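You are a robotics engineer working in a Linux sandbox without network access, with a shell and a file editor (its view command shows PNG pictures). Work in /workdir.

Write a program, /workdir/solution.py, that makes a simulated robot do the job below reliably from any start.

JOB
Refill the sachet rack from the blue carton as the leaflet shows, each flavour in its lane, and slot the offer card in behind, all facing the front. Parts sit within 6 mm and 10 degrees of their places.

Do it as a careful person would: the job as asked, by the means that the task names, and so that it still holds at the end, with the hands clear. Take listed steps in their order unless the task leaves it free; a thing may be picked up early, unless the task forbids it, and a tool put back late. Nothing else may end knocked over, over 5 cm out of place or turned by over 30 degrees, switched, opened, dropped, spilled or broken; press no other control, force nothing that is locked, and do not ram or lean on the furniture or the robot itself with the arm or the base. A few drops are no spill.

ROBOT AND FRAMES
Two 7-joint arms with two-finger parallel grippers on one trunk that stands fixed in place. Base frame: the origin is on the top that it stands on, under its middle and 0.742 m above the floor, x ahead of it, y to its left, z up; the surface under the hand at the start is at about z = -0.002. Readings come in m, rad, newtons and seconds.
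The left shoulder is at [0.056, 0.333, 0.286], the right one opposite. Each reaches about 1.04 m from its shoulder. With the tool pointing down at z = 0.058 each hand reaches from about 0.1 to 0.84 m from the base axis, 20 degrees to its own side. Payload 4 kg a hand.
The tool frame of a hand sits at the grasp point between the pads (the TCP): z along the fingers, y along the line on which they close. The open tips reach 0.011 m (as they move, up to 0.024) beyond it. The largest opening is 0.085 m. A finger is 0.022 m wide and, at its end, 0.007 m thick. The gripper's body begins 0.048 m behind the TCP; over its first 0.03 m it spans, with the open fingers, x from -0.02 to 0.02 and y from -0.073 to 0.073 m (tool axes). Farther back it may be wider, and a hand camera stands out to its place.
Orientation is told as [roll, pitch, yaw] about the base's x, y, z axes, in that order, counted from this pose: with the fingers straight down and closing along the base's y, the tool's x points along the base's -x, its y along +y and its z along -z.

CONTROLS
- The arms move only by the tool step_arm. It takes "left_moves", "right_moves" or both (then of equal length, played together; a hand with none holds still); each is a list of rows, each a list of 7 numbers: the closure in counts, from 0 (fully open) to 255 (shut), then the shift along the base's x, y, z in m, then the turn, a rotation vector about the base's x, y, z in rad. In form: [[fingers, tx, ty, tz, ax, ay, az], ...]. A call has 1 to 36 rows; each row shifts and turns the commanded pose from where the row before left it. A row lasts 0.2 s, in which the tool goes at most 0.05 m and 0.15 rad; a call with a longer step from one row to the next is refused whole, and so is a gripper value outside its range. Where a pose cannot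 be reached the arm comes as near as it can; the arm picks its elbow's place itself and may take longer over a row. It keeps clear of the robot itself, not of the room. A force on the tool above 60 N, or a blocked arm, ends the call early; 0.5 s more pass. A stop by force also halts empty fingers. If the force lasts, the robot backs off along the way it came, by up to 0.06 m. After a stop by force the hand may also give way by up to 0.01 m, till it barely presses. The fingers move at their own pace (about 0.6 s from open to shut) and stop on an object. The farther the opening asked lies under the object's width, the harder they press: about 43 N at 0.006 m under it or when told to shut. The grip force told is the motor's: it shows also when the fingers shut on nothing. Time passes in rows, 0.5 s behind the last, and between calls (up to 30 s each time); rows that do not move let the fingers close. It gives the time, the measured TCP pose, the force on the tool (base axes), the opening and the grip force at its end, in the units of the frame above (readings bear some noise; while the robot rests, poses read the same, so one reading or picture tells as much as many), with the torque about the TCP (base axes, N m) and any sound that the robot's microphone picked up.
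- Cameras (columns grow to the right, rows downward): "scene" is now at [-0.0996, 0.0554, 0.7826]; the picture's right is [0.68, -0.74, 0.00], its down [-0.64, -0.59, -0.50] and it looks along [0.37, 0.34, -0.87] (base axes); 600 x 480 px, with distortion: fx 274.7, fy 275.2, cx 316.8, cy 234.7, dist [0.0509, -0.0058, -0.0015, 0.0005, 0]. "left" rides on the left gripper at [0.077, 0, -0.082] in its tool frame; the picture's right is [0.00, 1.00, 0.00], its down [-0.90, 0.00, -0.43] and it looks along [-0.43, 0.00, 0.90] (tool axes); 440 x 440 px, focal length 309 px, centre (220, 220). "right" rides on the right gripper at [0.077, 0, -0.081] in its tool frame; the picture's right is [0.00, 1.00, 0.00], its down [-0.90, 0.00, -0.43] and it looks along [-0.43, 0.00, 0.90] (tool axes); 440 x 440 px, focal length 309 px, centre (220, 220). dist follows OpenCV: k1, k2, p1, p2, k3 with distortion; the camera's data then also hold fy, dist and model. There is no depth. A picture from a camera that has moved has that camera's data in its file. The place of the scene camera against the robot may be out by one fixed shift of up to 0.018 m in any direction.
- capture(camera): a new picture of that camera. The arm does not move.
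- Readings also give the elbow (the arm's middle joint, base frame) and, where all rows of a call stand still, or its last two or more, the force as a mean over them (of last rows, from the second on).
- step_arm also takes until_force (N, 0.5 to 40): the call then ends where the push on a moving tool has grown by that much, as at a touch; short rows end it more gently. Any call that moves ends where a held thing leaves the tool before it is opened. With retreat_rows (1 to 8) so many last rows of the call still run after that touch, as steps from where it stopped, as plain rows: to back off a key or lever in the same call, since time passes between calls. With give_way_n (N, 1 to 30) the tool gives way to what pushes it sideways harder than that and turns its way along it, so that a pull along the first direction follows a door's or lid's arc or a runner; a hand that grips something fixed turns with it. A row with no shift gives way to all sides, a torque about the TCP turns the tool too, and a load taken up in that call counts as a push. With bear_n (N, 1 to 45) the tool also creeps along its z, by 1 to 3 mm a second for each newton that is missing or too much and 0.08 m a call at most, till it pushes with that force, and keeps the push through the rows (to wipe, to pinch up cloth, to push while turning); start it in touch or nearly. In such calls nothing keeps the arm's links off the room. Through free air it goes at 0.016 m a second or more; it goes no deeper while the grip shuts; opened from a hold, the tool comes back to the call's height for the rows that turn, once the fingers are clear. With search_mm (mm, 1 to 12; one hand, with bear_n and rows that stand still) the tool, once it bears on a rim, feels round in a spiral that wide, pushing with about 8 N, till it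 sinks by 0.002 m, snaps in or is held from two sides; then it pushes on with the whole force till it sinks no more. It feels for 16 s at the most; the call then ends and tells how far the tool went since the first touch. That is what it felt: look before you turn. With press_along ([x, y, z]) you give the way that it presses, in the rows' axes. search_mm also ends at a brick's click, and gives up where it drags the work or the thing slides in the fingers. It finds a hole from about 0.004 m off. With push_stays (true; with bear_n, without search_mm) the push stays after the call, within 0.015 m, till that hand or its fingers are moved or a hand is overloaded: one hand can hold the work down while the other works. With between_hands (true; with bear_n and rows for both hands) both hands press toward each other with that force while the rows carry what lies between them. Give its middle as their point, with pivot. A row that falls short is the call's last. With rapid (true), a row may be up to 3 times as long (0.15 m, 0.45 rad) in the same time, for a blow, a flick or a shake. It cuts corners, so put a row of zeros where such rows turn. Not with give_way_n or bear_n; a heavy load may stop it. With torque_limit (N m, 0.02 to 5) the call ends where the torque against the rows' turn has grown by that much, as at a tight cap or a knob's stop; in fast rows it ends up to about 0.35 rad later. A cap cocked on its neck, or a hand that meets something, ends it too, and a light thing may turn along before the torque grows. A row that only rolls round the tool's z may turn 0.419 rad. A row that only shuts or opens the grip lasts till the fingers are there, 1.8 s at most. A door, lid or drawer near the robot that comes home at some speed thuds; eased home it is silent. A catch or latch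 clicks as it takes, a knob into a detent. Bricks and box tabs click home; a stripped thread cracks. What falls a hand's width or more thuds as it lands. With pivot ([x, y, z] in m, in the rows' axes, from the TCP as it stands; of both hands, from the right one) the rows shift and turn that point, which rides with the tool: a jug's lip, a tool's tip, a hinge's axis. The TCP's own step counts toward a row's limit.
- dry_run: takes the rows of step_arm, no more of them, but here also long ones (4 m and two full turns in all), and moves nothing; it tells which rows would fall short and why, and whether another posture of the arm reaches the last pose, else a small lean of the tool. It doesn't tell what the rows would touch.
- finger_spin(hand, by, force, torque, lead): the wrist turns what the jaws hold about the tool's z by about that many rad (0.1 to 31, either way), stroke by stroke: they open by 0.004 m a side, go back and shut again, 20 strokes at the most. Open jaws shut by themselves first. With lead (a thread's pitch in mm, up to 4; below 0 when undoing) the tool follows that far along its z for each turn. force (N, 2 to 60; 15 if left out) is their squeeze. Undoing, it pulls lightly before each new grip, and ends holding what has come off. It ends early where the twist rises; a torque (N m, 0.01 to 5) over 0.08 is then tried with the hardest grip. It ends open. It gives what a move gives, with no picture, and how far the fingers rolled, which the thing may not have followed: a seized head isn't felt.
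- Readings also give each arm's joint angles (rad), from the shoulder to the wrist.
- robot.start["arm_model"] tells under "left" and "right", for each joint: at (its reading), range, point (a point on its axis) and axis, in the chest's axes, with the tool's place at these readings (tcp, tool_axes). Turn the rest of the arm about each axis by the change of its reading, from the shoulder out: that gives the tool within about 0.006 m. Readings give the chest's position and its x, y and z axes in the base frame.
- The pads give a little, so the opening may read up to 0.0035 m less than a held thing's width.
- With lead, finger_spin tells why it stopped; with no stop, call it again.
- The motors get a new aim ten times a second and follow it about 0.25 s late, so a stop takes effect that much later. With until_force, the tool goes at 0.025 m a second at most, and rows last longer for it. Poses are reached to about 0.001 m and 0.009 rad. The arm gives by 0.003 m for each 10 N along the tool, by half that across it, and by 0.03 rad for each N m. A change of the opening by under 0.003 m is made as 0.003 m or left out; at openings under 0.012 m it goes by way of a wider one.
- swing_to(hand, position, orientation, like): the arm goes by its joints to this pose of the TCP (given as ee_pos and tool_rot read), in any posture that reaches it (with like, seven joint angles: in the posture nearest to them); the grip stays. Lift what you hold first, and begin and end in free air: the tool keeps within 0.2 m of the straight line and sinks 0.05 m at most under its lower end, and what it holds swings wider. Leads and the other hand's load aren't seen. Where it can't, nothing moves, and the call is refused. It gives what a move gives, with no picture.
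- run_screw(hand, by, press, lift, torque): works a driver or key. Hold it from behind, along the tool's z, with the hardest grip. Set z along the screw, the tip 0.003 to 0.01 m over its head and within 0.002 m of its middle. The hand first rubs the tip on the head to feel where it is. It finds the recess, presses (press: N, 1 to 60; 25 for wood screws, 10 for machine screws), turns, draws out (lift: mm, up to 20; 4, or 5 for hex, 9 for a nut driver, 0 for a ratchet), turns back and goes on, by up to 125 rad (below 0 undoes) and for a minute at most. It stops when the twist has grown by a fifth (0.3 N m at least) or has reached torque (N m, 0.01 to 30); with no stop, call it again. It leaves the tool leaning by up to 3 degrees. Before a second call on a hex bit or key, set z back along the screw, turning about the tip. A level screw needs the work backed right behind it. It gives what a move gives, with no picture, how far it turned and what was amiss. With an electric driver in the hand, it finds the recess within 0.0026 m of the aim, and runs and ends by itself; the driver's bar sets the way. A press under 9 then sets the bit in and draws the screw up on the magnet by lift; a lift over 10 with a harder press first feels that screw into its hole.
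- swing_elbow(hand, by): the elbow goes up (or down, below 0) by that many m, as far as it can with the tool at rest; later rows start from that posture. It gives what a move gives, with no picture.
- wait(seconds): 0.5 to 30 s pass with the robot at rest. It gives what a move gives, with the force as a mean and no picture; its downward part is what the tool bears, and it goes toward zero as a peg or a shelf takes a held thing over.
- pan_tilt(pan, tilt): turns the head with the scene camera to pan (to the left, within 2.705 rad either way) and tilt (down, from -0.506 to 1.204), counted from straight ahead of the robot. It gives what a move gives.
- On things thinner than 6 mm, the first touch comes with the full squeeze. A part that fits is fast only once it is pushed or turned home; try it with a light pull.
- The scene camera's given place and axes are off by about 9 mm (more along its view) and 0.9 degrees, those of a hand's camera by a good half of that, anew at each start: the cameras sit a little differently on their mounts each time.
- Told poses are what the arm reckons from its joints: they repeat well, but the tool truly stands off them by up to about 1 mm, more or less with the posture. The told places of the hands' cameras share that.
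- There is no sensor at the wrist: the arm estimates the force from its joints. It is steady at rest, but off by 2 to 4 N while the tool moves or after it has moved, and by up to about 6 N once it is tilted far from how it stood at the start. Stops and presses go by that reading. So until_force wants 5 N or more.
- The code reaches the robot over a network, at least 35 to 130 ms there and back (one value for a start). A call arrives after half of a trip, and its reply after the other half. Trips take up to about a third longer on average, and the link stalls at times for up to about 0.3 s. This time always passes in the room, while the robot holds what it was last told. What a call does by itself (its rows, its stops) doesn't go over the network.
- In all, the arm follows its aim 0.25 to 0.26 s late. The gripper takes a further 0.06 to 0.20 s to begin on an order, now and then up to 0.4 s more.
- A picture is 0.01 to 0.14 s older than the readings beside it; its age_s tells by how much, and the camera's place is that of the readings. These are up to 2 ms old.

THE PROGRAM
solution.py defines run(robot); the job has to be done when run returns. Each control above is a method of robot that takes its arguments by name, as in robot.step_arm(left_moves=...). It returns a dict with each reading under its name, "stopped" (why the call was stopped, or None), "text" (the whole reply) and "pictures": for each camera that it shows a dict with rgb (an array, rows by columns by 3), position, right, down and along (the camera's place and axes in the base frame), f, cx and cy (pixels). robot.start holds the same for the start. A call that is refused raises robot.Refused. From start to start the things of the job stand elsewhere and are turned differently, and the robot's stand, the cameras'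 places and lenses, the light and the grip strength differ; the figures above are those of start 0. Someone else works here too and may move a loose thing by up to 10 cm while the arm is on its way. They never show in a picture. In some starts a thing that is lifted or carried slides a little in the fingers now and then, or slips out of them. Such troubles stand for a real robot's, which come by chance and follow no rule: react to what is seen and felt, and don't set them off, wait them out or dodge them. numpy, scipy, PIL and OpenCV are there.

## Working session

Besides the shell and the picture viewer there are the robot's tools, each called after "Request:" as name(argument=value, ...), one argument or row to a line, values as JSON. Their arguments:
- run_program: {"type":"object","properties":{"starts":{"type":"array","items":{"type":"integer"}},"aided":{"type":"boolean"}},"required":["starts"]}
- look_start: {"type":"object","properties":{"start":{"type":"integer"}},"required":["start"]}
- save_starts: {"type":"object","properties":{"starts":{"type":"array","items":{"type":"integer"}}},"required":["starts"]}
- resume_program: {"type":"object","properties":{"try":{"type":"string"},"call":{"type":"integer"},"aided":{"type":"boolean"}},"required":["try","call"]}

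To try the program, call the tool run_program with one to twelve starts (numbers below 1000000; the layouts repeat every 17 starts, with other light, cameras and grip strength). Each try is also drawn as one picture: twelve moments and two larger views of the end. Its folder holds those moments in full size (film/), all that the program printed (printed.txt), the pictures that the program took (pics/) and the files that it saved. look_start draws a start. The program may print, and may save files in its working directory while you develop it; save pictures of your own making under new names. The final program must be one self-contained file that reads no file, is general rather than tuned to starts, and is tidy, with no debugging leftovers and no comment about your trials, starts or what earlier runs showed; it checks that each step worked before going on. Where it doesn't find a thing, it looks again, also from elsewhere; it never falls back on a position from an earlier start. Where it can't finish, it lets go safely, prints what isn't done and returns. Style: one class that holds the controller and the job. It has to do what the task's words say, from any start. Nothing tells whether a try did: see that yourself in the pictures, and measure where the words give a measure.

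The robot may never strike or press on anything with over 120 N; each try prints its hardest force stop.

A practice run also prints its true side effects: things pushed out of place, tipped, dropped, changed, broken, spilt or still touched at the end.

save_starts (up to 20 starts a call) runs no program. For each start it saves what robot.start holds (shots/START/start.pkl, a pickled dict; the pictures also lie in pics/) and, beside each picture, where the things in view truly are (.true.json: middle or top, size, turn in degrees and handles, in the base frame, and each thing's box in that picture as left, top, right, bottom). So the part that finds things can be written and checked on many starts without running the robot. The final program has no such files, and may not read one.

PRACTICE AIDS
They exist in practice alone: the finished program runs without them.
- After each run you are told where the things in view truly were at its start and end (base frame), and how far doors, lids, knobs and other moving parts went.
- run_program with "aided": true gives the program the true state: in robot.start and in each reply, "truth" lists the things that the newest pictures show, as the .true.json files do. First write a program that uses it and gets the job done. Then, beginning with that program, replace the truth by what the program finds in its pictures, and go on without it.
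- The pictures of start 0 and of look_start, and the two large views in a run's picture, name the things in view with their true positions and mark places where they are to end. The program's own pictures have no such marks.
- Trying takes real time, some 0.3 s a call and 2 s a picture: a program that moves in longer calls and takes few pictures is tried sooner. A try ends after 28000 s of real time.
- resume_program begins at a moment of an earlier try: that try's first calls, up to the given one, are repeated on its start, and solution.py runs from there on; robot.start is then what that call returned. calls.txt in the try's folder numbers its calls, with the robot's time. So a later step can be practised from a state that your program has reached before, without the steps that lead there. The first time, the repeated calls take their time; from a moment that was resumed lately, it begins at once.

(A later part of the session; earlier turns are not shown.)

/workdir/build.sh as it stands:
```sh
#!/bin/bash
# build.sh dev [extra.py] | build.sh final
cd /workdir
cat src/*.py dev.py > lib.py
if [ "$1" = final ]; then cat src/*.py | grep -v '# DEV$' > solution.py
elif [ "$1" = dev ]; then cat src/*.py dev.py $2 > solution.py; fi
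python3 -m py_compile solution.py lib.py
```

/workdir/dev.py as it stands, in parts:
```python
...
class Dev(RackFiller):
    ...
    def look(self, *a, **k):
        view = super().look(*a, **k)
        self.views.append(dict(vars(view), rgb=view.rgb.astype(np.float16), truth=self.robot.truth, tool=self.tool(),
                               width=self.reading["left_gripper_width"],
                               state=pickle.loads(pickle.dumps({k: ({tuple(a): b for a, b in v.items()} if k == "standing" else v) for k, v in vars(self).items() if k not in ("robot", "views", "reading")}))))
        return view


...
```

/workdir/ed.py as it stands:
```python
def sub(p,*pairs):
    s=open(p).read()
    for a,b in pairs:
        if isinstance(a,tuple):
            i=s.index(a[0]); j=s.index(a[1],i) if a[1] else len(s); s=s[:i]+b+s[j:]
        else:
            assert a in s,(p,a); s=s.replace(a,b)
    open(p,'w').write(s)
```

```bash
cd /workdir && cat src/1_head.py src/2_vision.py
```

```text
"""Refill the sachet rack from the blue carton and slot the offer card in behind.

The leaflet asks for the back row, the middle row, the front row and then the card.
Poses are 4 x 4 matrices in the base frame and lengths are in metres. Seen from its
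front, a thing's own x runs to the right, its y to the back and its z up. The rack, the
carton and the card holder have their origin on the counter; sachets and the card in
their middle.
"""
from collections import namedtuple
from contextlib import suppress
from itertools import permutations, product
from types import SimpleNamespace

import cv2
import numpy as np
from numpy.linalg import inv, norm
from scipy.optimize import least_squares
from scipy.spatial.transform import Rotation


# ---------------------------------------------------------------- geometry

def shift(x=0.0, y=0.0, z=0.0):
    pose = np.eye(4)
    pose[:3, 3] = x, y, z
    return pose


def turn(x=0.0, y=0.0, z=0.0):
    pose = np.eye(4)
    pose[:3, :3] = cv2.Rodrigues(np.array([x, y, z], float))[0]
    return pose


def nudge(six):
    return shift(*six[:3]) @ turn(*six[3:])


def apply(pose, points):
    return np.asarray(points) @ pose[:3, :3].T + pose[:3, 3]


def turn_between(start, end):
    return Rotation.from_matrix(end[:3, :3] @ start[:3, :3].T).as_rotvec()


def at_height(pose, z):
    return shift(z=z - pose[2, 3]) @ pose


def unit(vectors):
    return vectors / (norm(vectors, axis=-1, keepdims=True) + 1e-12)


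def wrap(angle):
    return (angle + np.pi) % (2 * np.pi) - np.pi


def grid(*axes):
    return np.stack(np.meshgrid(*axes, indexing="ij"), -1).reshape(-1, len(axes))


def span(half, count):
    return np.linspace(-half, half, count)


def box(x, y, z):
    """A box as its low and high corner; a single number stands for minus to plus it."""
    return np.array([(-v, v) if np.isscalar(v) else sorted(v) for v in (x, y, z)]).T


def grown(corners, margin):
    return corners + np.array([[-1], [1]]) * margin


def crossing(eye, points, pose, corners):
    """Where the rays from eye (0) to points (1) enter a box; infinite where they miss."""
    to_box = inv(pose)
    start = apply(to_box, eye)
    hits = (corners[:, None] - start) / (apply(to_box, points) - start + 1e-12)
    enter, leave = hits.min(0).max(1), hits.max(0).min(1)
    return np.where((enter < leave) & (leave > 0), enter, np.inf)


def edge_points(start, end, normal_a, normal_b):
    """Samples of the edge between two faces: rows of point, tangent and both normals."""
    start, end = np.array(start, float), np.array(end, float)
    count = max(2, int(norm(end - start) / 0.006))
    along = (np.arange(count)[:, None] + 0.8) / (count + 0.6)
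    rest = np.r_[unit(end - start), normal_a, normal_b]
    return np.c_[start + along * (end - start), np.tile(rest, (count, 1))]


def box_edges(corners, foot=True):
    (x0, y0, z0), (x1, y1, z1) = corners
    ring = [(x0, y0), (x1, y0), (x1, y1), (x0, y1), (x0, y0)]
    sides = [(0, -1, 0), (1, 0, 0), (0, 1, 0), (-1, 0, 0)]
    edges = []
    for i, side in enumerate(sides):
        edges.append(edge_points((*ring[i], z1), (*ring[i + 1], z1), side, (0, 0, 1)))
        edges.append(edge_points((*ring[i], z0), (*ring[i], z1), side, sides[i - 1]))
        if foot:
            edges.append(edge_points((*ring[i], z0), (*ring[i + 1], z0), side, (0, 0, -1)))
    return np.vstack(edges)


def stair_edges(half_width, profile):
    """The outer edges of a (y, z) profile, listed from the front foot over the top."""
    edges = []
    for a, b in zip(profile, profile[1:] + profile[:1]):
        normal = unit(np.array([0, a[1] - b[1], b[0] - a[0]]))
        for x in (-half_width, half_width):
            edges.append(edge_points((x, *a), (x, *b), (np.sign(x), 0, 0), normal))
    for y, z in profile[:2] + profile[-2:]:
        edges.append(edge_points((-half_width, y, z), (half_width, y, z),
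                                 (0, np.sign(y), 0), (0, 0, 1 if z else -1)))
    return np.vstack(edges)


# ---------------------------------------------------------------- the things

SACHET = box(0.038, 0.0085, 0.0615)
CARD = box(0.09, 0.0015, 0.1)
CARTON = box(0.09, 0.122, (0, 0.062))
HOLDER = box(0.1, 0.035, (0, 0.03))
CARD_SLOT = box(0.095, (0.068, 0.08), (0.07, 0.116))
STEPS = [(-0.0835, 0.03), (-0.035, 0.05), (0.011, 0.07)]
RACK_PROFILE = [(-0.0835, 0), (-0.0835, 0.03), (-0.035, 0.03), (-0.035, 0.05),
                (0.011, 0.05), (0.011, 0.07), (0.0835, 0.07), (0.0835, 0)]
LANES = (-0.087, 0.0, 0.087)

# A place where something stands upright: in which thing, where in it, and how deep.
Socket = namedtuple("Socket", "thing x y floor depth")
POCKETS = [Socket("rack", x, y, floor, 0.052)       # in the order of filling
           for y, floor in ((0.034, 0.07), (-0.012, 0.05), (-0.058, 0.03)) for x in LANES[::-1]]
SLOTS = [Socket("carton", x, y, 0.004, 0.051)
         for x in (0.043, -0.043) for y in (0.1, 0.06, 0.02, -0.02, -0.06, -0.1)]
CARD_REST = Socket("holder", 0.0, 0.0, 0.006, 0.024)
CARD_PLACE = Socket("rack", 0.0, 0.074, 0.07, 0.046)
HUES = {"lime": (58, 110), "corn": (8, 40), "sea salt": (175, 240), "plum": (-52, 8)}

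# "ink" weighs red, green and blue so that the thing stands out from what is behind it.
MODELS = {
    "rack": SimpleNamespace(
        solids=[box(0.135, (y, 0.0835), (0, z)) for y, z in STEPS] + [CARD_SLOT],
        edges=np.vstack([stair_edges(0.135, RACK_PROFILE), box_edges(CARD_SLOT, foot=False)]),
        ink=(-0.5, -0.3, -0.2), outline=(0.135, 0.0835, 0.05)),
    "carton": SimpleNamespace(
        solids=[CARTON], edges=box_edges(CARTON),
        ink=(-1.2, 0.0, 0.3), outline=(0.09, 0.122, 0.06)),
    "holder": SimpleNamespace(
        solids=[HOLDER], edges=box_edges(HOLDER),
        ink=(1.0, 0.0, -1.0), outline=(0.1, 0.035, 0.03)),
    "card": SimpleNamespace(solids=[CARD], edges=box_edges(CARD), ink=None),
}

# ---------------------------------------------------------------- the robot

DOWN = np.diag([-1.0, 1.0, -1.0, 1.0])
HALF_TURN = turn(z=np.pi)
UPPER_ARM, FOREARM, WRIST_TO_TCP = 0.421, 0.314, 0.31
REACH = (0.25, 0.727)
WRIST_BEND, WRIST_ROLL = 1.95, 3.2
ROWS_PER_CALL, ROW_TURN = 36, 0.13
FULLY_OPEN = 0.0852
JAWS_CLEAR, JAWS_ON_SACHET, JAWS_OFF_SACHET = 0.029, 0.0095, 0.025
GRIP_DEPTH = 0.041
TOUCH_FORCE = 7.0
OVERVIEW = (0, 0.07, 0.38)


def fingertip(width):
    """How far the fingertips reach beyond the TCP at this opening."""
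    return np.sqrt(0.0571 ** 2 - (width / 2 - 0.005) ** 2) - 0.0325


def hand_boxes(width):
    """The fingers, their links and the gripper's body, in the tool frame."""
    tip, half = fingertip(width), width / 2
    boxes = [box(0.02, 0.045 + width / 3, (-0.08, -0.048))]
    for side in (-1, 1):
        for x, out, low, high in ((0.011, 0.0075, 0.038, 0.0), (0.014, 0.014, 0.038, 0.02),
                                  (0.02, 0.024, 0.052, 0.038), (0.02, 0.033, 0.075, 0.052)):
            boxes.append(box(x, (side * half, side * (half + out)), (tip - low, tip - high)))
    return boxes


def top_grip(corners, lean):
    """The tool's pose in a flat thing's frame when it pinches the top edge."""
    return shift(z=corners[1, 2] - GRIP_DEPTH + 0.02 * abs(lean)) @ turn(y=lean) @ DOWN @ shift(z=-fingertip(0))


def tilt_and_spin(pose):
    """A tool orientation as a spin about the vertical, followed by a tilt."""
    axis = np.cross([0, 0, -1], pose[:3, 2])
    tilt = unit(axis) * np.arctan2(norm(axis), -pose[2, 2])
    level = turn(*-tilt) @ pose @ DOWN
    return tilt, np.arctan2(level[1, 0], level[0, 0])


# ---------------------------------------------------------------- pictures

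def balanced(rgb):
    """The picture scaled so that the pale counter comes out neutral and near 1."""
    rgb = np.asarray(rgb, np.float32)
    pixels = rgb[::4, ::4].reshape(-1, 3) + 1
    floor = pixels.min(1)
    pale = pixels[(floor >= np.percentile(floor, 78)) & (floor <= np.percentile(floor, 97))]
    return cv2.GaussianBlur(rgb / np.median(pale, axis=0), (0, 0), 0.6)


def hsv(rgb):
    rgb = np.asarray(rgb, np.float32)
    return np.moveaxis(cv2.cvtColor(rgb.reshape(-1, 1, 3), cv2.COLOR_RGB2HSV).reshape(rgb.shape), -1, 0)


def hue_within(hue, low, high):
    return (hue - low) % 360 < high - low


def has_flavour(rgb, flavour):
    hue, saturation, value = hsv(rgb)
    return hue_within(hue, *HUES[flavour]) & (saturation > 0.17) & (value > 0.15)


def covered(rgb):
    """From 0 where the pale counter shows to 1 where something dark or coloured does."""
    return np.clip((0.62 - 2.5 * rgb.min(-1) + 1.5 * rgb.max(-1)) / 0.3, 0, 1)


def looks_like(rgb, name):
    hue, saturation, value = hsv(cv2.GaussianBlur(rgb, (0, 0), 1.0))
    if name == "rack":
        return (value < 0.62) & (saturation * value < 0.1)
    if name == "carton":
        return (saturation > 0.3) & ~hue_within(hue, 110, 190)
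    return hue_within(hue, 10, 58) & (saturation > 0.25) & (value > 0.25)


def project(view, points, camera=None):
    """Pixel columns and rows of points; far outside the picture for those behind it."""
    camera = view.camera if camera is None else camera
    local = (np.asarray(points) - camera[:3, 3]) @ camera[:3, :3]
    flat = local[..., :2] / np.maximum(local[..., 2:], 1e-3)
    r2 = np.minimum((flat ** 2).sum(-1, keepdims=True), 4)
    return flat * (1 + view.dist[0] * r2 + view.dist[1] * r2 ** 2) * view.focal + view.centre


def in_frame(view, pixels, border=4):
    return ((pixels >= border) & (pixels < np.array(view.rgb.shape[1::-1]) - border)).all(-1)


def sample(image, pixels):
    """The image's values at an array of (column, row) positions."""
    flat = np.clip(pixels, -1e4, 1e4).astype(np.float32).reshape(-1, 2)
    padded = np.resize(flat, (len(flat) // 512 + 1, 512, 2))
    values = cv2.remap(image, padded, None, cv2.INTER_LINEAR)
    return values.reshape(-1, *image.shape[2:])[:len(flat)].reshape(pixels.shape[:-1] + image.shape[2:])


def in_sight(view, points, solids):
    """Which points lie in the picture with no solid and no part of the hand before them."""
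    seen = in_frame(view, project(view, points))
    for pose, corners in [*solids, *view.hand]:
        seen &= crossing(view.camera[:3, 3], points, pose, corners) >= 1
    return seen


def outline(view, model, pose, others):
    """The model's visible outline: own points, their pixels and the inward normals there."""
    eye = view.camera[:3, 3]
    points, tangents, normals_a, normals_b = np.split(model.edges, 4, axis=1)
    to_eye = apply(inv(pose), eye) - points
    sees_a, sees_b = (to_eye * normals_a).sum(1) > 0, (to_eye * normals_b).sum(1) > 0
    world = apply(pose, points)
    own = np.min([crossing(eye, world, pose, grown(s, -4e-4)) for s in model.solids], axis=0)
    keep = (sees_a | sees_b) & (own >= 1) if model.ink is None else (sees_a != sees_b) & np.isinf(own)
    keep &= in_sight(view, world, others)
    points, pixels = points[keep], project(view, world[keep])
    along = unit(project(view, apply(pose, points + 1e-3 * tangents[keep])) - pixels)
    across = along[:, ::-1] * (-1, 1)
    inside = project(view, apply(pose, points - 1e-3 * (normals_a + normals_b)[keep])) - pixels
    return points, pixels, across * np.sign((across * inside).sum(1, keepdims=True))


def match_edges(view, model, pose, others, reach):
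    """For each outline point, the picture's strongest fitting edge within reach pixels."""
    points, pixels, across = outline(view, model, pose, others)
    steps = np.arange(-reach - 1.5, reach + 1.51, 0.5)
    spots = pixels[:, None] + steps[:, None] * across[:, None]
    along = (across[:, ::-1] * (-1, 1))[:, None]
    colours = np.mean([sample(view.rgb, spots + k * along) for k in (-2, -1, 0, 1, 2)], axis=0)
    change = colours[:, 4:] + colours[:, 3:-1] - colours[:, 1:-3] - colours[:, :-4]
    strength = norm(change, axis=2) * 0.7 if model.ink is None else change @ model.ink
    peak = strength.argmax(1)
    inner = np.clip(peak, 1, strength.shape[1] - 2)
    before, best, after = (strength[np.arange(len(inner)), inner + k] for k in (-1, 0, 1))
    offset = steps[2:-2][inner] + 0.25 * (before - after) / np.minimum(before - 2 * best + after, -1e-6)
    return SimpleNamespace(points=points, pixels=pixels + offset[:, None] * across, across=across,
                           found=(peak == inner) & (best > 0.13))


def misfit(view, matches, pose, camera=None):
    """How many pixels each outline point lies off its matched edge."""
    return ((project(view, apply(pose, matches.points), camera) - matches.pixels) * matches.across).sum(1)


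def best_offset(view, model, pose, others, mask, offsets):
    """Of the pose's nudges in offsets, the one that lays the outline best on a mask's border."""
    points, _, across = outline(view, model, pose, others)
    if not len(points):
        return pose
    smooth = cv2.GaussianBlur(mask.astype(np.float32), (0, 0), 1.0)
    dx, dy = cv2.Sobel(smooth, cv2.CV_32F, 1, 0), cv2.Sobel(smooth, cv2.CV_32F, 0, 1)
    turned = np.einsum("kij,nj->kni", Rotation.from_rotvec(offsets[:, 3:]).as_matrix(), points)
    pixels = project(view, apply(pose, turned + offsets[:, None, :3]))
    sectors = np.round(np.arctan2(across[:, 1], across[:, 0]) * 8 / np.pi) % 16
    score = np.zeros(len(offsets))
    for sector in np.unique(sectors):
        rise = dx * float(np.cos(sector * np.pi / 8)) + dy * float(np.sin(sector * np.pi / 8))
        score += sample(cv2.GaussianBlur(np.maximum(rise, 0), (0, 0), 1.5), pixels[:, sectors == sector]).sum(1)
    return pose @ nudge(offsets[score.argmax()])


def fit_pose(views, model, pose, others, freedom, reaches=(5, 3, 2)):
    """The pose laid on the pictures' edges; freedom is how far each of its six parts may be off."""
    freedom = np.array(freedom, float)
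    amount = np.zeros(6)
    for reach in reaches:
        matched = [match_edges(view, model, pose @ nudge(amount * freedom), others, reach) for view in views]

        def residuals(trial):
            moved = pose @ nudge(trial * freedom)
            return np.concatenate([trial] + [misfit(v, m, moved)[m.found] for v, m in zip(views, matched)])

        amount = least_squares(residuals, amount, loss="soft_l1", f_scale=reach / 6, max_nfev=12).x
    return pose @ nudge(amount * freedom)


def support(view, model, pose, others):
    """The share of the outline that lies on edges, and how many points hold its weaker direction."""
    matches = match_edges(view, model, pose, others, 2.5)
    good = matches.found & (abs(misfit(view, matches, pose)) < 1.3)
    normals = matches.across[good]
    return good.sum() / max(len(good), 20), np.linalg.eigvalsh(normals.T @ normals)[0]


def likely_poses(view, name, counter, shoulder, count=3):
    """Rough poses within the arm's reach where a patch has the thing's colour and footprint."""
    cell = 0.008
    half_x, half_y, height = MODELS[name].outline
    ticks = np.arange(-0.85, 0.85, cell)
    ground = grid(ticks + shoulder[0], ticks + shoulder[1], [counter + height])
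    patch = sample(looks_like(view.rgb, name).astype(np.float32), project(view, ground)) - 0.5
    plan = (patch * in_sight(view, ground, [])).reshape(len(ticks), -1).astype(np.float32)
    yaws = np.radians(np.arange(0, 180, 6))
    scores = []
    for yaw in yaws:
        local = abs(apply(turn(z=-yaw), grid(span(25 * cell, 51), span(25 * cell, 51), [0])))
        beyond = np.maximum(local[:, 0] - half_x, local[:, 1] - half_y)
        inside, rim = beyond < 0, (beyond > 0.008) & (beyond < 0.035)
        scores.append(cv2.filter2D(plan, -1, (inside / inside.sum() - rim / rim.sum()).reshape(51, 51)))
    best, best_yaw = np.max(scores, axis=0).ravel(), yaws[np.argmax(scores, axis=0).ravel()]
    best[norm((ground - shoulder)[:, :2], axis=1) > 0.75] = 0
    poses = []
    while len(poses) < count and best.max() > 0.35:
        spot = ground[best.argmax()]
        poses.append(shift(spot[0], spot[1], counter) @ turn(z=best_yaw[best.argmax()]))
        best[norm(ground - spot, axis=1) < 0.05] = 0
    return poses


def face_points(side, xs, zs):
    """Points on a sachet's front (side -1) or back (side 1), which bulge like a pillow."""
    points = grid(xs, [0.0], zs)
    points[:, 1] = side * SACHET[1, 1] * np.prod(1 - (points / SACHET[1])[:, ::2] ** 4, axis=1)
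    return points


def face_colours(views, pose, side, others):
    """For each view that shows enough of it, the colours on the upper part of a sachet's face."""
    points = apply(pose, face_points(side, span(0.032, 24), np.linspace(0.024, 0.055, 12)))
    colours = [sample(view.rgb, project(view, points))[in_sight(view, points, others)] for view in views
               if side * unit(view.camera[:3, 3] - points.mean(0)) @ pose[:3, 1] > 0.25]
    return [seen for seen in colours if len(seen) > 50]


def flavour_share(colours, flavour):
    return has_flavour(np.vstack(colours), flavour).mean()


def print_contrast(colours):
    """High on a sachet's front, which pictures a cracker, and low on its plain back."""
    return np.mean([np.log((seen[:, 0] + 0.03) / (seen[:, 1] + 0.03)).std() for seen in colours])
```

```bash
cd /workdir && cat src/3_ctrl.py src/4_look.py
```

```text
class RackFiller:
    """Drives the arms and does the job. A step that cannot be done raises RuntimeError."""

    def __init__(self, robot):
        self.robot = robot
        self.reading = robot.start
        self.aim = {hand: self.tool(hand) for hand in ("left", "right")}
        self.jaws = {"left": FULLY_OPEN, "right": FULLY_OPEN}
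        self.shoulder = {}
        for hand, arm in robot.start["arm_model"].items():
            self.shoulder[hand] = np.add(robot.start["chest position"], [*arm["point"][0][:2], arm["point"][1][2]])
        self.mount = np.eye(4)      # the left camera's true place, from its told one
        self.counter = 0.0
        self.things = {}            # name: pose
        self.lanes = {}             # a lane's x: its flavour
        self.standing = {}          # socket: (flavour, the sachet's pose from its proper seat there)
        self.held = None            # (the thing's pose in the tool frame, its box)
        self.card_done = False

    # ------------------------------------------------------------ moving

    def tool(self, hand="left"):
        pose = shift(*self.reading[f"{hand}_ee_pos"])
        pose[:3, :3] = Rotation.from_euler("xyz", self.reading[f"{hand}_tool_rot"]).as_matrix()
        return pose @ DOWN

    def posture(self, pose, hand="left"):
        """Shoulder-to-wrist distance, wrist bend and wrist roll with the elbow up."""
        to_wrist = pose[:3, 3] - WRIST_TO_TCP * pose[:3, 2] - self.shoulder[hand]
        distance, line = norm(to_wrist), unit(to_wrist)
        along = min((UPPER_ARM ** 2 - FOREARM ** 2 + distance ** 2) / (2 * distance), UPPER_ARM)
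        elbow = along * line + np.sqrt(UPPER_ARM ** 2 - along ** 2) * unit([0, 0, 1] - line[2] * line)
        forearm = unit(to_wrist - elbow)
        hinge = np.cross(forearm, pose[:3, 2])
        roll = np.arctan2(-hinge @ pose[:3, 0], -hinge @ pose[:3, 1])
        return distance, np.arccos(np.clip(forearm @ pose[:3, 2], -1, 1)), roll if hand == "left" else -roll

    def reach_margin(self, pose, hand="left"):
        """How far inside the arm's range a tool pose lies."""
        distance, bend, _ = self.posture(pose, hand)
        return min(distance - REACH[0], REACH[1] - distance, 0.1 * (WRIST_BEND - bend))

    def path(self, goals, hand, step):
        """Poses through the goals, a row apart, with the wrist rolling the way it has room for."""
        poses = [self.aim[hand]]
        roll = self.reading[f"{hand}_joint angles"][6]
        for goal in goals:
            start = poses[-1]
            (tilt, spin), (end_tilt, end_spin) = tilt_and_spin(start), tilt_and_spin(goal)
            way, short = goal[:3, 3] - start[:3, 3], wrap(end_spin - spin)
            if np.allclose(start, goal, atol=1e-5):
                continue
            options = []
            for sweep in (short, short - np.copysign(2 * np.pi, short)):
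                count = int(max(norm(way) / step, (abs(sweep) + norm(end_tilt - tilt)) / ROW_TURN)) + 1
                leg = [shift(*start[:3, 3] + t * way) @ turn(*tilt + t * (end_tilt - tilt))
                       @ turn(z=spin + t * sweep) @ DOWN for t in np.arange(1, count + 1) / count]
                end_roll = np.unwrap([roll] + [self.posture(pose, hand)[2] for pose in leg])[-1]
                options.append((max(abs(end_roll) - WRIST_ROLL, 0) + 0.04 * abs(sweep), end_roll, leg))
            _, roll, leg = min(options, key=lambda option: option[0])
            poses += leg
        return poses

    def rows(self, poses, hand):
        counts = int(round(255 * (1 - self.jaws[hand] / FULLY_OPEN)))
        return [[counts, *(b[:3, 3] - a[:3, 3]).tolist(), *turn_between(a, b).tolist()]
                for a, b in zip(poses, poses[1:])]

    def can_follow(self, *goals, hand="left"):
        poses = self.path(goals, hand, 0.04)
        stride = len(poses) // (ROWS_PER_CALL - len(goals)) + 1
        kept = [pose for i, pose in enumerate(poses)
                if i % stride == 0 or any(np.allclose(pose, goal, atol=1e-6) for goal in goals)]
        try:
            reply = self.robot.dry_run(**{f"{hand}_moves": self.rows(kept, hand)})
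        except self.robot.Refused:
            return False
        return "every row is in reach" in reply["text"]

    def move(self, *goals, hand="left", step=0.04, **options):
        """Move through the goals; tells whether the tool got to the last one."""
        poses = self.path(goals, hand, step)
        poses.append(poses[-1])
        for first in range(0, len(poses) - 1, ROWS_PER_CALL):
            part = poses[first:first + ROWS_PER_CALL + 1]
            self.reading = self.robot.step_arm(**{f"{hand}_moves": self.rows(part, hand)}, **options)
            here = self.tool(hand)
            twist = turn_between(here, part[-1])
            on_course = norm(twist) < 0.025 and "measured" not in (self.reading["stopped"] or "")
            # The wrist sticks a little, so its aim is mostly the pose asked and not the pose read.
            self.aim[hand] = here.copy()
            self.aim[hand][:3, :3] = turn(*twist * (0.75 if on_course else 0))[:3, :3] @ here[:3, :3]
            if self.reading["stopped"] or not on_course or norm(here[:3, 3] - part[-1][:3, 3]) > 0.006:
                self.log("short", np.round(part[-1][:3, 3] - here[:3, 3], 3), np.round(twist, 2), self.reading[f"{hand}_joint angles"], "" if self.reading["stopped"] else [t for t in self.reading["text"].splitlines() if not t.startswith(("left", "right", "time", "chest", "head", "truth"))])  # DEV
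                return False
        return True

    def must_move(self, *goals, **options):
        if not self.move(*goals, **options):
            raise RuntimeError(f"the arm was held up ({self.reading['stopped'] or 'out of reach'})")

    def set_jaws(self, width, hand="left"):
        self.jaws[hand] = width
        self.reading = self.robot.step_arm(**{f"{hand}_moves": self.rows([self.aim[hand]] * 3, hand)})

    def grips(self, hand="left"):
        """Whether something keeps the jaws from closing to the opening asked."""
        return (self.reading[f"{hand}_grasp_force"] > 1.5
                and self.reading[f"{hand}_gripper_width"] > max(self.jaws[hand], 0.0012))

    def rise(self, height):
        """Straight up to a height over the counter, drawing in where the arm is at full stretch."""
        if self.aim["left"][2, 3] < self.counter + height - 0.002:
            self.move(self.drawn_in(at_height(self.aim["left"], self.counter + height)))

    def drawn_in(self, pose):
        inward = unit((self.shoulder["left"] - pose[:3, 3]) * (1, 1, 0))
        for _ in range(30):
            if self.posture(pose)[0] < REACH[1]:
                break
            pose = shift(*0.01 * inward) @ pose
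        return pose

    def travel(self, goal):
        """Take the empty left hand to a pose, over everything on the counter and round its shoulder."""
        level = self.counter + (0.32 if self.card_done else 0.25)
        start, end = (self.drawn_in(at_height(pose, max(pose[2, 3], level))) for pose in (self.aim["left"], goal))
        offset, way = (start[:3, 3] - self.shoulder["left"])[:2], (end - start)[:2, 3]
        nearest = offset + np.clip(-offset @ way / (way @ way + 1e-9), 0, 1) * way
        if norm(nearest) < 0.12:
            start = [start, shift(*0.2 * unit(nearest) - offset) @ start]
        return self.move(*np.reshape(start, (-1, 4, 4)), end, goal)

    def raise_elbow(self):
        """The elbow drifts sideways near the shoulder; lift it before the arm winds itself up."""
        if abs(self.reading["left_joint angles"][2]) > 0.45:
            self.log("elbow", self.reading["left_joint angles"])  # DEV
            with suppress(self.robot.Refused):
                self.reading = self.robot.swing_elbow(hand="left", by=0.2)
            self.log("elbow", self.reading["left_joint angles"], np.round(self.tool()[:3, 3] - self.aim["left"][:3, 3], 4), self.reading["text"][:80])  # DEV

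    def park_right_arm(self):
        """Draw the right hand up and back towards its shoulder, out of the left arm's way."""
        outward = unit((self.tool("right")[:3, 3] - self.shoulder["right"]) * (1, 1, 0))
        self.right_rest = at_height(shift(*self.shoulder["right"] + 0.29 * outward) @ DOWN, 0.42)
        self.move(at_height(self.aim["right"], 0.42), self.right_rest, hand="right")

    # ------------------------------------------------------------ looking

    def look(self, camera="left"):
        picture = self.robot.capture(camera=camera)["pictures"][camera]
        told = shift(*picture["position"])
        told[:3, :3] = np.column_stack([picture[axis] for axis in ("right", "down", "along")])
        hand = []
        if camera == "left":
            hand = [(self.tool(), grown(part, 0.004)) for part in hand_boxes(self.reading["left_gripper_width"])]
            if self.held:
                hand.append((self.tool() @ self.held[0], grown(self.held[1], 0.003)))
        return SimpleNamespace(
            rgb=balanced(picture["rgb"]), told=told, camera=told @ self.mount if camera == "left" else told,
            focal=np.array([picture["f"], picture.get("fy", picture["f"])]), hand=hand,
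            centre=np.array([picture["cx"], picture["cy"]]) - 0.5, dist=picture.get("dist", (0, 0)))

    def look_from(self, thing, place, spin=0.0, roll=0.0, pitch=0.0):
        """A picture with the TCP at a place in a thing's frame, swung about the thing into reach."""
        pose = thing @ shift(*place) @ turn(x=roll) @ turn(y=pitch) @ turn(z=spin) @ DOWN
        pivot = shift(*apply(thing, [0, 0, 0.1]))
        inward = np.cross(unit((pivot[:3, 3] - self.shoulder["left"]) * (1, 1, 0)), [0, 0, 1])
        for _ in range(20):
            if self.posture(pose)[0] < REACH[1] - 0.01:
                break
            pose = pivot @ turn(*0.03 * inward) @ inv(pivot) @ pose
        self.travel(pose)
        return self.look()

    def seat(self, socket, corners=SACHET):
        """The pose of a thing that stands properly in a socket."""
        return self.things[socket.thing] @ shift(socket.x, socket.y, socket.floor + corners[1, 2])

    def sachet_in(self, socket):
        return self.seat(socket) @ self.standing[socket][1]

    def solids(self, but=None):
        """Pose and box of all that is known to block the view, but one thing or one socket's sachet."""
        return ([(pose, solid) for name, pose in self.things.items() if name != but for solid in MODELS[name].solids]
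                + [(self.sachet_in(socket), SACHET) for socket in self.standing if socket != but])

    def cover(self, name, pose):
        """What may hide the outline of a thing at this pose, including what may stand in it."""
        known, self.things = self.things, {**self.things, name: pose}
        solids = self.solids(but=name)
        if name == "carton" and not self.standing:
            solids += [(self.seat(slot), SACHET) for slot in SLOTS]
        if name == "holder" and "card" not in self.things:
            solids.append((self.seat(CARD_REST, CARD), grown(CARD, 0.003)))
        self.things = known
        return solids

    def snap(self, view, name, guess):
        """A rough pose laid on one picture's edges, with the share of its outline found there."""
        model, pose = MODELS[name], guess
        mask = looks_like(view.rgb, name) if name == "holder" else covered(view.rgb)
        for reach, swing, rise in ((0.03, 0.16, [0]), (0.009, 0.04, span(0.016, 5))):
            offsets = grid(span(reach, 11), span(reach, 11), rise, [0], [0], span(swing, 9 if len(rise) == 1 else 5))
            pose = best_offset(view, model, pose, self.cover(name, pose), mask, offsets)
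        others = self.cover(name, pose)
        pose = fit_pose([view], model, pose, others, (0.01, 0.01, 0.01, 0.004, 0.004, 0.05), (3, 2))
        share, weaker = support(view, model, pose, others)
        level = shift(*pose[:3, 3]) @ turn(z=np.arctan2(pose[1, 0], pose[0, 0]))
        return level, share if weaker > 3 else 0.0

    def spot(self, view, name):
        """Search a picture for a thing and note its pose if it is there."""
        guesses = likely_poses(view, name, self.counter, self.shoulder["left"])
        if name == "rack":
            guesses += [guess @ HALF_TURN for guess in guesses]
        pose, share = max((self.snap(view, name, guess) for guess in guesses),
                          key=lambda found: found[1], default=(None, 0.0))
        self.log("spot", name, round(share, 2), self.check(name, pose) if share else "")  # DEV
        if share > 0.62:
            if name != "rack" and pose[:3, 0] @ self.things["rack"][:3, 0] < 0:
                pose = pose @ HALF_TURN
            self.things[name] = at_height(pose, self.counter)
        return share > 0.62

    def search_views(self, likely):
        """Pictures from over the likely poses, from the head, then from a fan round the shoulder."""
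        for pose in likely:
            yield self.look_from(pose, OVERVIEW)
        yield self.look("scene")
        for radius, bearing in product((0.42, 0.27), np.radians([20, -10, 50, -40, 80, -65])):
            place = self.shoulder["left"] + radius * np.array([np.cos(bearing), np.sin(bearing), 0])
            self.travel(at_height(shift(*place), 0.42) @ turn(z=bearing + np.pi) @ turn(y=0.35) @ DOWN)
            yield self.look()

    def find(self, name, *likely):
        """Find a thing and make sure of it in a second picture from above, which it returns."""
        for view in self.search_views(likely):
            if self.spot(view, name):
                first = self.things[name]
                view = self.look_from(first, OVERVIEW)
                if self.spot(view, name) and norm((self.things[name] - first)[:3, 3]) < 0.1:
                    return view
        raise RuntimeError(f"the {name} is nowhere to be seen")

    def carton_views(self):
        return [self.look_from(self.things["carton"], *vantage) for vantage in (
            ((0.04, 0.17, 0.26), 0, -0.45, 0.2), ((0, 0.1, 0.27), 0, -0.3),
            ((0, -0.1, 0.27), 0, 0.3), ((0.04, -0.17, 0.26), 0, 0.45, 0.2))]

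    def front_view(self):
        return self.look_from(self.things["rack"], (-0.06, -0.12, 0.27), np.pi / 2, 0.3)

    def survey(self):
        """Find carton and rack, calibrate the hand camera on them and read labels and sachets."""
        for _ in range(3):
            overviews = [self.find("rack"), self.find("carton", self.things["rack"] @ shift(x=-0.25))]
            of_carton = self.carton_views()
            of_rack = [self.front_view()] + [self.look_from(self.things["rack"], *vantage) for vantage in (
                ((-0.14, -0.03, 0.28),), ((-0.02, 0, 0.25),), ((-0.06, 0.07, 0.29), -np.pi / 2, -0.2),
                ((0.02, 0, 0.27), -2.8))]
            if (self.calibrate(overviews + of_carton + of_rack)
                    and self.read_lanes(of_rack[0]) and self.read_stock(of_carton)):
                return
        raise RuntimeError("the carton and the rack cannot be made out")

    def calibrate(self, views):
        """Solve for the camera's mounting, the counter's height and the poses of rack and carton."""
        names = ("rack", "carton")
        snapped = [(name, view, *self.snap(view, name, self.things[name])) for name, view in product(names, views)]
        shots = [(name, view) for name, view, _, share in snapped if share > 0.6]
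        starts = [pose for _, _, pose, share in snapped if share > 0.6]
        scale = np.r_[[0.006] * 3, [0.012] * 3, 0.01, [0.02, 0.02, 0.05] * 2]

        def unpack(amount):
            values = amount * scale
            return nudge(values[:6]), {name: self.things[name] @ shift(x, y, values[6]) @ turn(z=yaw)
                                       for name, (x, y, yaw) in zip(names, values[7:].reshape(2, 3))}

        def residuals(amount):
            mount, poses = unpack(amount)
            return np.concatenate([amount] + [misfit(view, matches, poses[name], view.told @ mount)[matches.found]
                                              for (name, view), matches in zip(shots, matched)])

        solution = np.zeros(len(scale))
        for reach, tolerance in ((3, 1.0), (3, 0.5), (2, 0.3)):
            matched = [match_edges(view, MODELS[name], pose, self.cover(name, pose), reach)
                       for (name, view), pose in zip(shots, starts)]
            solution = least_squares(residuals, solution, loss="soft_l1", f_scale=tolerance, max_nfev=30).x
            mount, poses = unpack(solution)
            starts = [poses[name] for name, _ in shots]
            for view in views:
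                view.camera = view.told @ mount
        agreeing = [name for name, view in shots
                    if support(view, MODELS[name], poses[name], self.cover(name, poses[name]))[0] > 0.55]
        self.log("calibrated", np.round(solution[:7], 1), len(shots), [agreeing.count(n) for n in names], self.check("rack", poses["rack"]), self.check("carton", poses["carton"]))  # DEV
        if min(agreeing.count(name) for name in names) < 5 or abs(solution[:6]).max() > 4:
            return False
        self.mount, self.counter = mount, poses["rack"][2, 3]
        self.things.update(poses)
        return True

    def read_lanes(self, view):
        """The lanes' flavours, from the labels on the rack's front."""
        labels = [sample(view.rgb, project(view, apply(
            self.things["rack"], grid(x + span(0.033, 12), [STEPS[0][0]], [0.008, 0.015, 0.022])))) for x in LANES]
        shares = {order: [has_flavour(label, flavour).mean() for label, flavour in zip(labels, order)]
                  for order in permutations(HUES, len(LANES))}
        order = max(shares, key=lambda order: sum(shares[order]))
        self.log("lanes", order, np.round(shares[order], 2))  # DEV
        self.lanes = dict(zip(LANES, order))
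        return min(shares[order]) > 0.25

    def read_stock(self, views):
        """Note what stands in the carton; tells whether it is enough for the rack."""
        self.standing = {}
        for slot in SLOTS:
            others = [(self.seat(other), box(0.04, 0.005, 0.063)) for other in SLOTS if other != slot]
            faces = [face_colours(views, self.seat(slot), side, others) for side in (-1, 1)]
            if not all(faces):
                continue
            back, front = sorted(faces, key=print_contrast)
            flavour = max(HUES, key=lambda flavour: flavour_share(back, flavour))
            self.log("sachet", flavour, round(flavour_share(back, flavour), 2), round(flavour_share(front, flavour), 2), round(print_contrast(front) / print_contrast(back), 2), self.check_loose(self.seat(slot)))  # DEV
            if flavour_share(back, flavour) > 0.5 and flavour_share(front, flavour) > 0.15:
                self.standing[slot] = (flavour, np.eye(4) if front is faces[0] else HALF_TURN)
        flavours = [flavour for flavour, _ in self.standing.values()]
        return all(flavours.count(flavour) >= len(POCKETS) // len(LANES) for flavour in self.lanes.values())

    def still_there(self, view, name):
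        """Whether a picture shows a thing's outline where it was."""
        model, others = MODELS[name], self.solids(but=name)
        pose = fit_pose([view], model, self.things[name], others, (0.001, 0.001, 0, 0, 0, 0.0005), (4, 2))
        share, weaker = support(view, model, pose, others)
        self.log("track", name, round(share, 2), round(weaker, 1), np.round(apply(inv(self.things[name]), pose[:3, 3]) * 1e3, 1), self.check(name, pose))  # DEV
        return share > 0.45
```

```bash
cd /workdir && cat src/6_job.py; cat viz.py
```

```text
    # ------------------------------------------------------------ the job

    def best_grip(self, corners, stations):
        """The top pinch, leaning as little as it can, with which the arm reaches all the stations."""
        usual = stations[0][:3, 0] @ self.things["rack"][:3, 0] > 0
        options = []
        for lean, reverse in product(span(0.42, 15), (False, True)):
            grip = (HALF_TURN if reverse == usual else np.eye(4)) @ top_grip(corners, lean)
            margin = min(self.reach_margin(pose @ grip) for pose in stations)
            options.append((abs(lean) + 0.3 * reverse - 30 * min(margin, 0.012), grip))
        for cost, grip in sorted(options, key=lambda option: option[0])[:16]:
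            if self.can_follow(*[pose @ grip for pose in stations]):
                self.log("grip", round(cost + 0.36, 2), np.round(grip[0, ::2], 2))  # DEV
                return grip
        raise RuntimeError("no grip reaches both the thing and its place")

    def carry_route(self, start, socket, corners):
        """A thing's way from where it stands: up, to the rack's end, then along its row."""
        rack = self.things["rack"]
        end = np.copysign(0.14 + corners[1, 0], apply(inv(rack), start[:3, 3])[0])
        in_the_way = [self.seat(other)[2, 3] + SACHET[1, 2] for other in self.standing
                      if other.thing == "carton" or (other.y == socket.y and (other.x - socket.x) * end > 0)]
        level = max(in_the_way + [self.counter + 0.125]) + 0.028 + corners[1, 2]
        return [at_height(pose, level) for pose in (start, rack @ shift(end, socket.y), self.seat(socket))]

    def pinch(self, pose, grip, corners, width):
        """Come down on a thing from just above it and close the jaws; tells whether it is held."""
        self.move(pose @ grip, step=0.01, until_force=TOUCH_FORCE)
        if norm((self.tool() - pose @ grip)[:3, 3]) > 0.008:
            return False
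        self.set_jaws(width)
        self.held = (inv(self.aim["left"]) @ pose, corners) if self.grips() else None
        self.log("pinch", self.reading["left_gripper_width"], self.reading["left_grasp_force"], self.check_held())  # DEV
        return self.grips()

    def lower_into(self, socket, offsets):
        """Lower the held thing into a socket; off a rim, it tries again a little aside."""
        in_tool, corners = self.held
        foot = [0, 0, corners[0, 2]]
        for x, y in offsets:
            goal = self.seat(socket, corners) @ shift(x, y)
            self.move(shift(z=socket.depth + 0.025) @ goal @ inv(in_tool), step=0.02)
            if not self.grips():
                return False
            self.log("above", self.check_held())  # DEV
            way = apply(goal, foot) - apply(self.tool() @ in_tool, foot) - [0, 0, 0.002]
            self.move(shift(*way) @ self.aim["left"], step=0.005, until_force=TOUCH_FORCE)
            short = (self.tool() @ in_tool)[2, 3] - goal[2, 3]
            self.log("lower", x, y, round(short, 4), self.check_held())  # DEV
            if short < socket.depth / 2 or not self.grips():
                return True
        return False

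    def let_go(self, width):
        self.set_jaws(width)
        self.held = None
        self.move(shift(z=0.07) @ self.aim["left"], step=0.02)

    def fill(self, pocket):
        flavour = self.lanes[pocket.x]
        sources = [slot for slot in SLOTS if slot in self.standing and self.standing[slot][0] == flavour]
        if not sources:
            return
        source = min(sources, key=lambda slot: self.standing[slot][1][0, 0]
                     - norm(self.seat(slot)[:3, 3] - self.shoulder["left"]))
        stands = self.sachet_in(source)
        route = self.carry_route(stands, pocket, SACHET)
        grip = self.best_grip(SACHET, [route[0], stands, *route, self.seat(pocket)])
        self.jaws["left"] = JAWS_CLEAR
        self.travel(shift(z=0.1) @ stands @ grip)
        self.raise_elbow()
        self.still_there(self.look(), "carton")
        self.move(shift(z=GRIP_DEPTH + 0.01) @ stands @ grip)
        if not self.pinch(stands, grip, SACHET, JAWS_ON_SACHET):
            raise RuntimeError("no pinch")
        del self.standing[source]
        self.move(shift(z=source.depth + 0.005) @ stands @ grip, step=0.015)
        if self.grips():
            self.move(*[pose @ grip for pose in route], step=0.03)
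        if self.grips():
            self.still_there(self.look(), "rack")
            self.lower_into(pocket, [(0, 0), (0.006, 0), (-0.008, 0)])
        if not self.grips():
            self.log("EVENT lost", flavour, np.round(apply(inv(self.things["rack"]), self.tool()[:3, 3]), 3))
            self.held = None
            self.jaws["left"] = FULLY_OPEN
            frame = at_height(shift(*(self.aim["left"] - self.things["rack"])[:3, 3]) @ self.things["rack"], self.counter)
            for v in (((0.02, 0.12, 0.33), 0, -0.3, 0.2), ((-0.1, 0, 0.33),), ((0.02, -0.12, 0.33), 0, 0.3, 0.2), ((0.13, 0, 0.33), 0, 0, 0.45)):
                self.look_from(frame, *v)
            self.log("EVENT strays", [(t["name"], np.round(apply(inv(self.things["rack"]), t["centre"]), 3), t["tilt"]) for t in self.robot.truth if t["name"].startswith(flavour) and t["tilt"] > 8])
            return
        self.let_go(JAWS_OFF_SACHET)
        self.standing[pocket] = (flavour, np.eye(4))
        self.look_from(self.things["rack"], (pocket.x, pocket.y + 0.08, 0.28), 0, -0.3)
        self.log("placed", self.check_loose(self.seat(pocket)))

    def measure_card(self):
        """Find the card in its holder and which way it faces."""
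        self.things.pop("card", None)
        self.jaws["left"] = FULLY_OPEN
        self.find("holder", self.things["rack"] @ shift(x=0.25))
        holder = self.things["holder"]
        views = [self.look_from(holder, *vantage) for vantage in (
            ((0, 0.09, 0.3), -1.0), ((0, 0.04, 0.3), 0, -0.15), ((0, -0.03, 0.3), 0, 0.15))]
        self.things["holder"] = fit_pose(views, MODELS["holder"], holder, self.cover("holder", holder),
                                         (0.005, 0.005, 0, 0, 0, 0.03))
        self.log("holder", self.check("holder", self.things["holder"]))  # DEV
        card = fit_pose(views, MODELS["card"], self.seat(CARD_REST, CARD), self.solids(),
                        (0.004, 0.002, 0.001, 0.02, 0.003, 0.01), (8, 4, 2))
        self.log("card", self.check_loose(card), [np.round(support(v, MODELS["card"], card, self.solids()), 2) for v in views])  # DEV
        return card

    def place_card(self):
        stands = self.measure_card()
        route = self.carry_route(stands, CARD_PLACE, CARD)
        grip = self.best_grip(CARD, [route[0], stands, *route, self.seat(CARD_PLACE, CARD)])
        self.jaws["left"] = JAWS_CLEAR
        self.travel(shift(z=GRIP_DEPTH + 0.03) @ stands @ grip)
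        self.look()
        if not self.pinch(stands, grip, CARD, 0.0):
            raise RuntimeError("no pinch")
        self.move(shift(z=0.03) @ stands @ grip, step=0.01)
        if self.grips():
            self.move(*[pose @ grip for pose in route], step=0.03)
        if self.grips():
            self.still_there(self.look(), "rack")
            self.lower_into(CARD_PLACE, [(0, 0), (0, 0.002), (0, -0.002), (0.003, 0), (-0.003, 0)])
        if not self.grips():
            self.log("EVENT lost card")
        self.let_go(0.02)
        self.card_done = True
        self.look()
        self.log("placed", self.check_loose(self.seat(CARD_PLACE, CARD)))

    def run(self):
        self.park_right_arm()
        self.survey()
        for i, pocket in enumerate(POCKETS):
            self.fill(pocket)
        self.place_card()
        self.front_view()


def run(robot):
    RackFiller(robot).run()
from lib import *
def img(view,sc=1):
    im=np.clip(np.asarray(view.rgb,np.float32)*200,0,255).astype(np.uint8)[...,::-1].copy()
    return cv2.resize(im,None,fx=sc,fy=sc,interpolation=cv2.INTER_CUBIC) if sc!=1 else im
def wire(im,view,pose,corners,col=(0,255,0),sc=1):
    c=grid(*corners.T); p=(project(view,apply(pose,c))+.5)*sc-.5
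    for i in range(8):
        for b in (1,2,4):
            if i&b==0 and abs(p[[i,i|b]]).max()<5000: cv2.line(im,tuple(np.round(p[i]*16).astype(int)),tuple(np.round(p[i|b]*16).astype(int)),col,1,cv2.LINE_AA,4)
def tile(ims,cols,out='v/a.png'):
    H=max(i.shape[0] for i in ims);W=max(i.shape[1] for i in ims)
    o=np.zeros(((len(ims)+cols-1)//cols*H,cols*W,3),np.uint8)
    for k,i in enumerate(ims): o[k//cols*H:k//cols*H+i.shape[0],k%cols*W:k%cols*W+i.shape[1]]=i
    cv2.imwrite(out,o)
def load(run):
    V=[SimpleNamespace(**v) for v in pickle.load(open(f'runs/{run}/views.pkl','rb'))]
    for v in V: v.rgb=v.rgb.astype(np.float32)
    return V
import json
class Fake:
    Refused=Exception
    def __init__(s,k):
        s.start=pickle.load(open(f'shots/{k}/start.pkl','rb'))
        j=json.load(open(f'shots/{k}/pics/000_scene.true.json'))
        s.start['truth']=j['things'] if isinstance(j,dict) else j
    def capture(s,camera): return {'pictures':s.start['pictures']}
def true_pose(view,name,V=None):
    for v in [view]+(V or []):
        for t in v.truth:
            if t['name']==TRUE_NAMES[name]:
                c=np.array(t['centre'])
                if name!='card': c[2]=t['foot_top_z'][0]
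                return shift(*c)@turn(z=np.radians(t['yaw']))
def revive(view):
    d=Dev.__new__(Dev); vars(d).update(pickle.loads(pickle.dumps(view.state))); d.views=[]
    d.standing={Socket(*k):v for k,v in d.standing.items()}
    d.reading={'time':0}; d.robot=SimpleNamespace(truth=view.truth,known={t['name']:t for t in view.truth},notes=[])
    d.log=lambda *a: print(*a); return d
def show(run,idx,cols=3,sc=1,wires=True):
    V=load(run); ims=[]
    for i in idx:
        v=V[i]; im=img(v,sc)
        if wires:
            for n,p in v.state['things'].items():
                for s in MODELS[n].solids: wire(im,v,p,s,sc=sc)
        cv2.putText(im,str(i),(3,14),0,.5,(0,255,255)); ims.append(im)
    tile(ims,cols)
if __name__=='__main__':
    import sys
    show(sys.argv[1],eval(sys.argv[2]),int(sys.argv[3]),float(sys.argv[4]),len(sys.argv)<6)
```

```bash
cd /workdir && python3 - <<'E'
from ed import sub
sub('dev.py',('if k not in ("robot", "views", "reading")','if k not in ("robot", "views", "reading") and not callable(v)'))
E
./build.sh dev x_drop.py
```

```text
(no output)
```

Request:
run_program(
  starts=[16,19],
  aided=true,
)

```text
start 16: the program ran to its end; ended at 308 s after 195 calls; force stops 0; side effects: none; picture: runs/012_start16/film.png
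truly, at the start (base frame, m): sachet rack middle [0.303, 0.397, 0.055], turned -117.0 degrees; corn cracker sachet middle [0.398, 0.716, 0.06], turned -127.0 degrees; lime biscuit sachet middle [0.346, 0.648, 0.06], turned -127.0 degrees; sea salt cracker sachet middle [0.43, 0.692, 0.06], turned 53.0 degrees; lime biscuit sachet middle [0.462, 0.668, 0.06], turned -127.0 degrees; corn cracker sachet middle [0.41, 0.599, 0.06], turned 53.0 degrees; sea salt cracker sachet middle [0.442, 0.575, 0.06], turned -127.0 degrees; sea salt cracker sachet middle [0.526, 0.619, 0.06], turned -127.0 degrees; corn cracker sachet middle [0.474, 0.551, 0.06], turned -127.0 degrees; lime biscuit sachet middle [0.558, 0.595, 0.06], turned 53.0 degrees; offer card middle [0.128, 0.161, 0.1], turned -123.0 degrees; plum cracker sachet middle [0.378, 0.623, 0.06], turned -127.0 degrees; card holder middle [0.126, 0.162, 0.009], turned -123.0 degrees; sachet rack leaflet middle [0.651, 0.259, 0.127], turned -141.0 degrees; blue refill carton middle [0.452, 0.621, 0.025], turned -127.0 degrees; plum cracker sachet middle [0.494, 0.644, 0.06], turned -127.0 degrees
truly, at the end (base frame, m): sachet rack middle [0.303, 0.397, 0.055], turned -117.0 degrees; corn cracker sachet middle [0.29, 0.402, 0.106], turned -116.0 degrees; lime biscuit sachet middle [0.291, 0.501, 0.086], turned -117.0 degrees; sea salt cracker sachet middle [0.43, 0.69, 0.06], turned 53.0 degrees; lime biscuit sachet middle [0.335, 0.441, 0.131], turned 171.0 degrees; corn cracker sachet middle [0.335, 0.381, 0.126], turned -117.0 degrees; sea salt cracker sachet middle [0.211, 0.346, 0.086], turned -117.0 degrees; sea salt cracker sachet middle [0.251, 0.326, 0.106], turned -117.0 degrees; corn cracker sachet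 middle [0.473, 0.55, 0.06], turned -127.0 degrees; lime biscuit sachet middle [0.374, 0.46, 0.126], turned -117.0 degrees; offer card middle [0.367, 0.364, 0.164], turned -117.0 degrees; plum cracker sachet middle [0.378, 0.623, 0.06], turned -127.0 degrees; blue refill carton middle [0.452, 0.622, 0.025], turned -127.0 degrees; plum cracker sachet middle [0.494, 0.644, 0.06], turned -127.0 degrees; card holder middle [0.127, 0.162, 0.009], turned -123.0 degrees

start 19: the program ran to its end; ended at 323 s after 193 calls; force stops 0; side effects: none; picture: runs/012_start19/film.png
truly, at the start (base frame, m): sachet rack middle [0.349, 0.399, 0.057], turned -125.0 degrees; corn cracker sachet middle [0.403, 0.746, 0.061], turned -126.0 degrees; lime biscuit sachet middle [0.352, 0.677, 0.061], turned -126.0 degrees; sea salt cracker sachet middle [0.435, 0.723, 0.061], turned 54.0 degrees; lime biscuit sachet middle [0.467, 0.699, 0.061], turned -126.0 degrees; corn cracker sachet middle [0.416, 0.63, 0.061], turned 54.0 degrees; sea salt cracker sachet middle [0.449, 0.606, 0.061], turned -126.0 degrees; sea salt cracker sachet middle [0.532, 0.651, 0.061], turned -126.0 degrees; corn cracker sachet middle [0.481, 0.582, 0.061], turned -126.0 degrees; lime biscuit sachet middle [0.564, 0.628, 0.061], turned 54.0 degrees; offer card middle [0.183, 0.166, 0.102], turned -110.0 degrees; plum cracker sachet middle [0.384, 0.653, 0.061], turned -126.0 degrees; plum cracker sachet middle [0.5, 0.675, 0.061], turned -126.0 degrees; blue refill carton middle [0.458, 0.652, 0.027], turned -126.0 degrees; sachet rack leaflet middle [0.58, 0.178, 0.128], turned -120.0 degrees; card holder middle [0.181, 0.166, 0.011], turned -110.0 degrees
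truly, at the end (base frame, m): sachet rack middle [0.349, 0.399, 0.057], turned -125.0 degrees; corn cracker sachet middle [0.339, 0.406, 0.107], turned -125.0 degrees; lime biscuit sachet middle [0.387, 0.622, 0.117], turned -130.0 degrees; sea salt cracker sachet middle [0.574, 0.463, 0.004], turned 159.0 degrees; lime biscuit sachet middle [0.39, 0.478, 0.107], turned -125.0 degrees; corn cracker sachet middle [0.377, 0.382, 0.127], turned -125.0 degrees; sea salt cracker sachet middle [0.25, 0.361, 0.087], turned -125.0 degrees; sea salt cracker sachet middle [0.288, 0.336, 0.107], turned -125.0 degrees; corn cracker sachet middle [0.343, 0.482, 0.116], turned 155.0 degrees; lime biscuit sachet middle [0.426, 0.452, 0.127], turned -125.0 degrees; offer card middle [0.408, 0.357, 0.166], turned -125.0 degrees; plum cracker sachet middle [0.384, 0.653, 0.061], turned -127.0 degrees; blue refill carton middle [0.458, 0.652, 0.027], turned -126.0 degrees; plum cracker sachet middle [0.499, 0.675, 0.061], turned -126.0 degrees; card holder middle [0.181, 0.166, 0.011], turned -110.0 degrees
```

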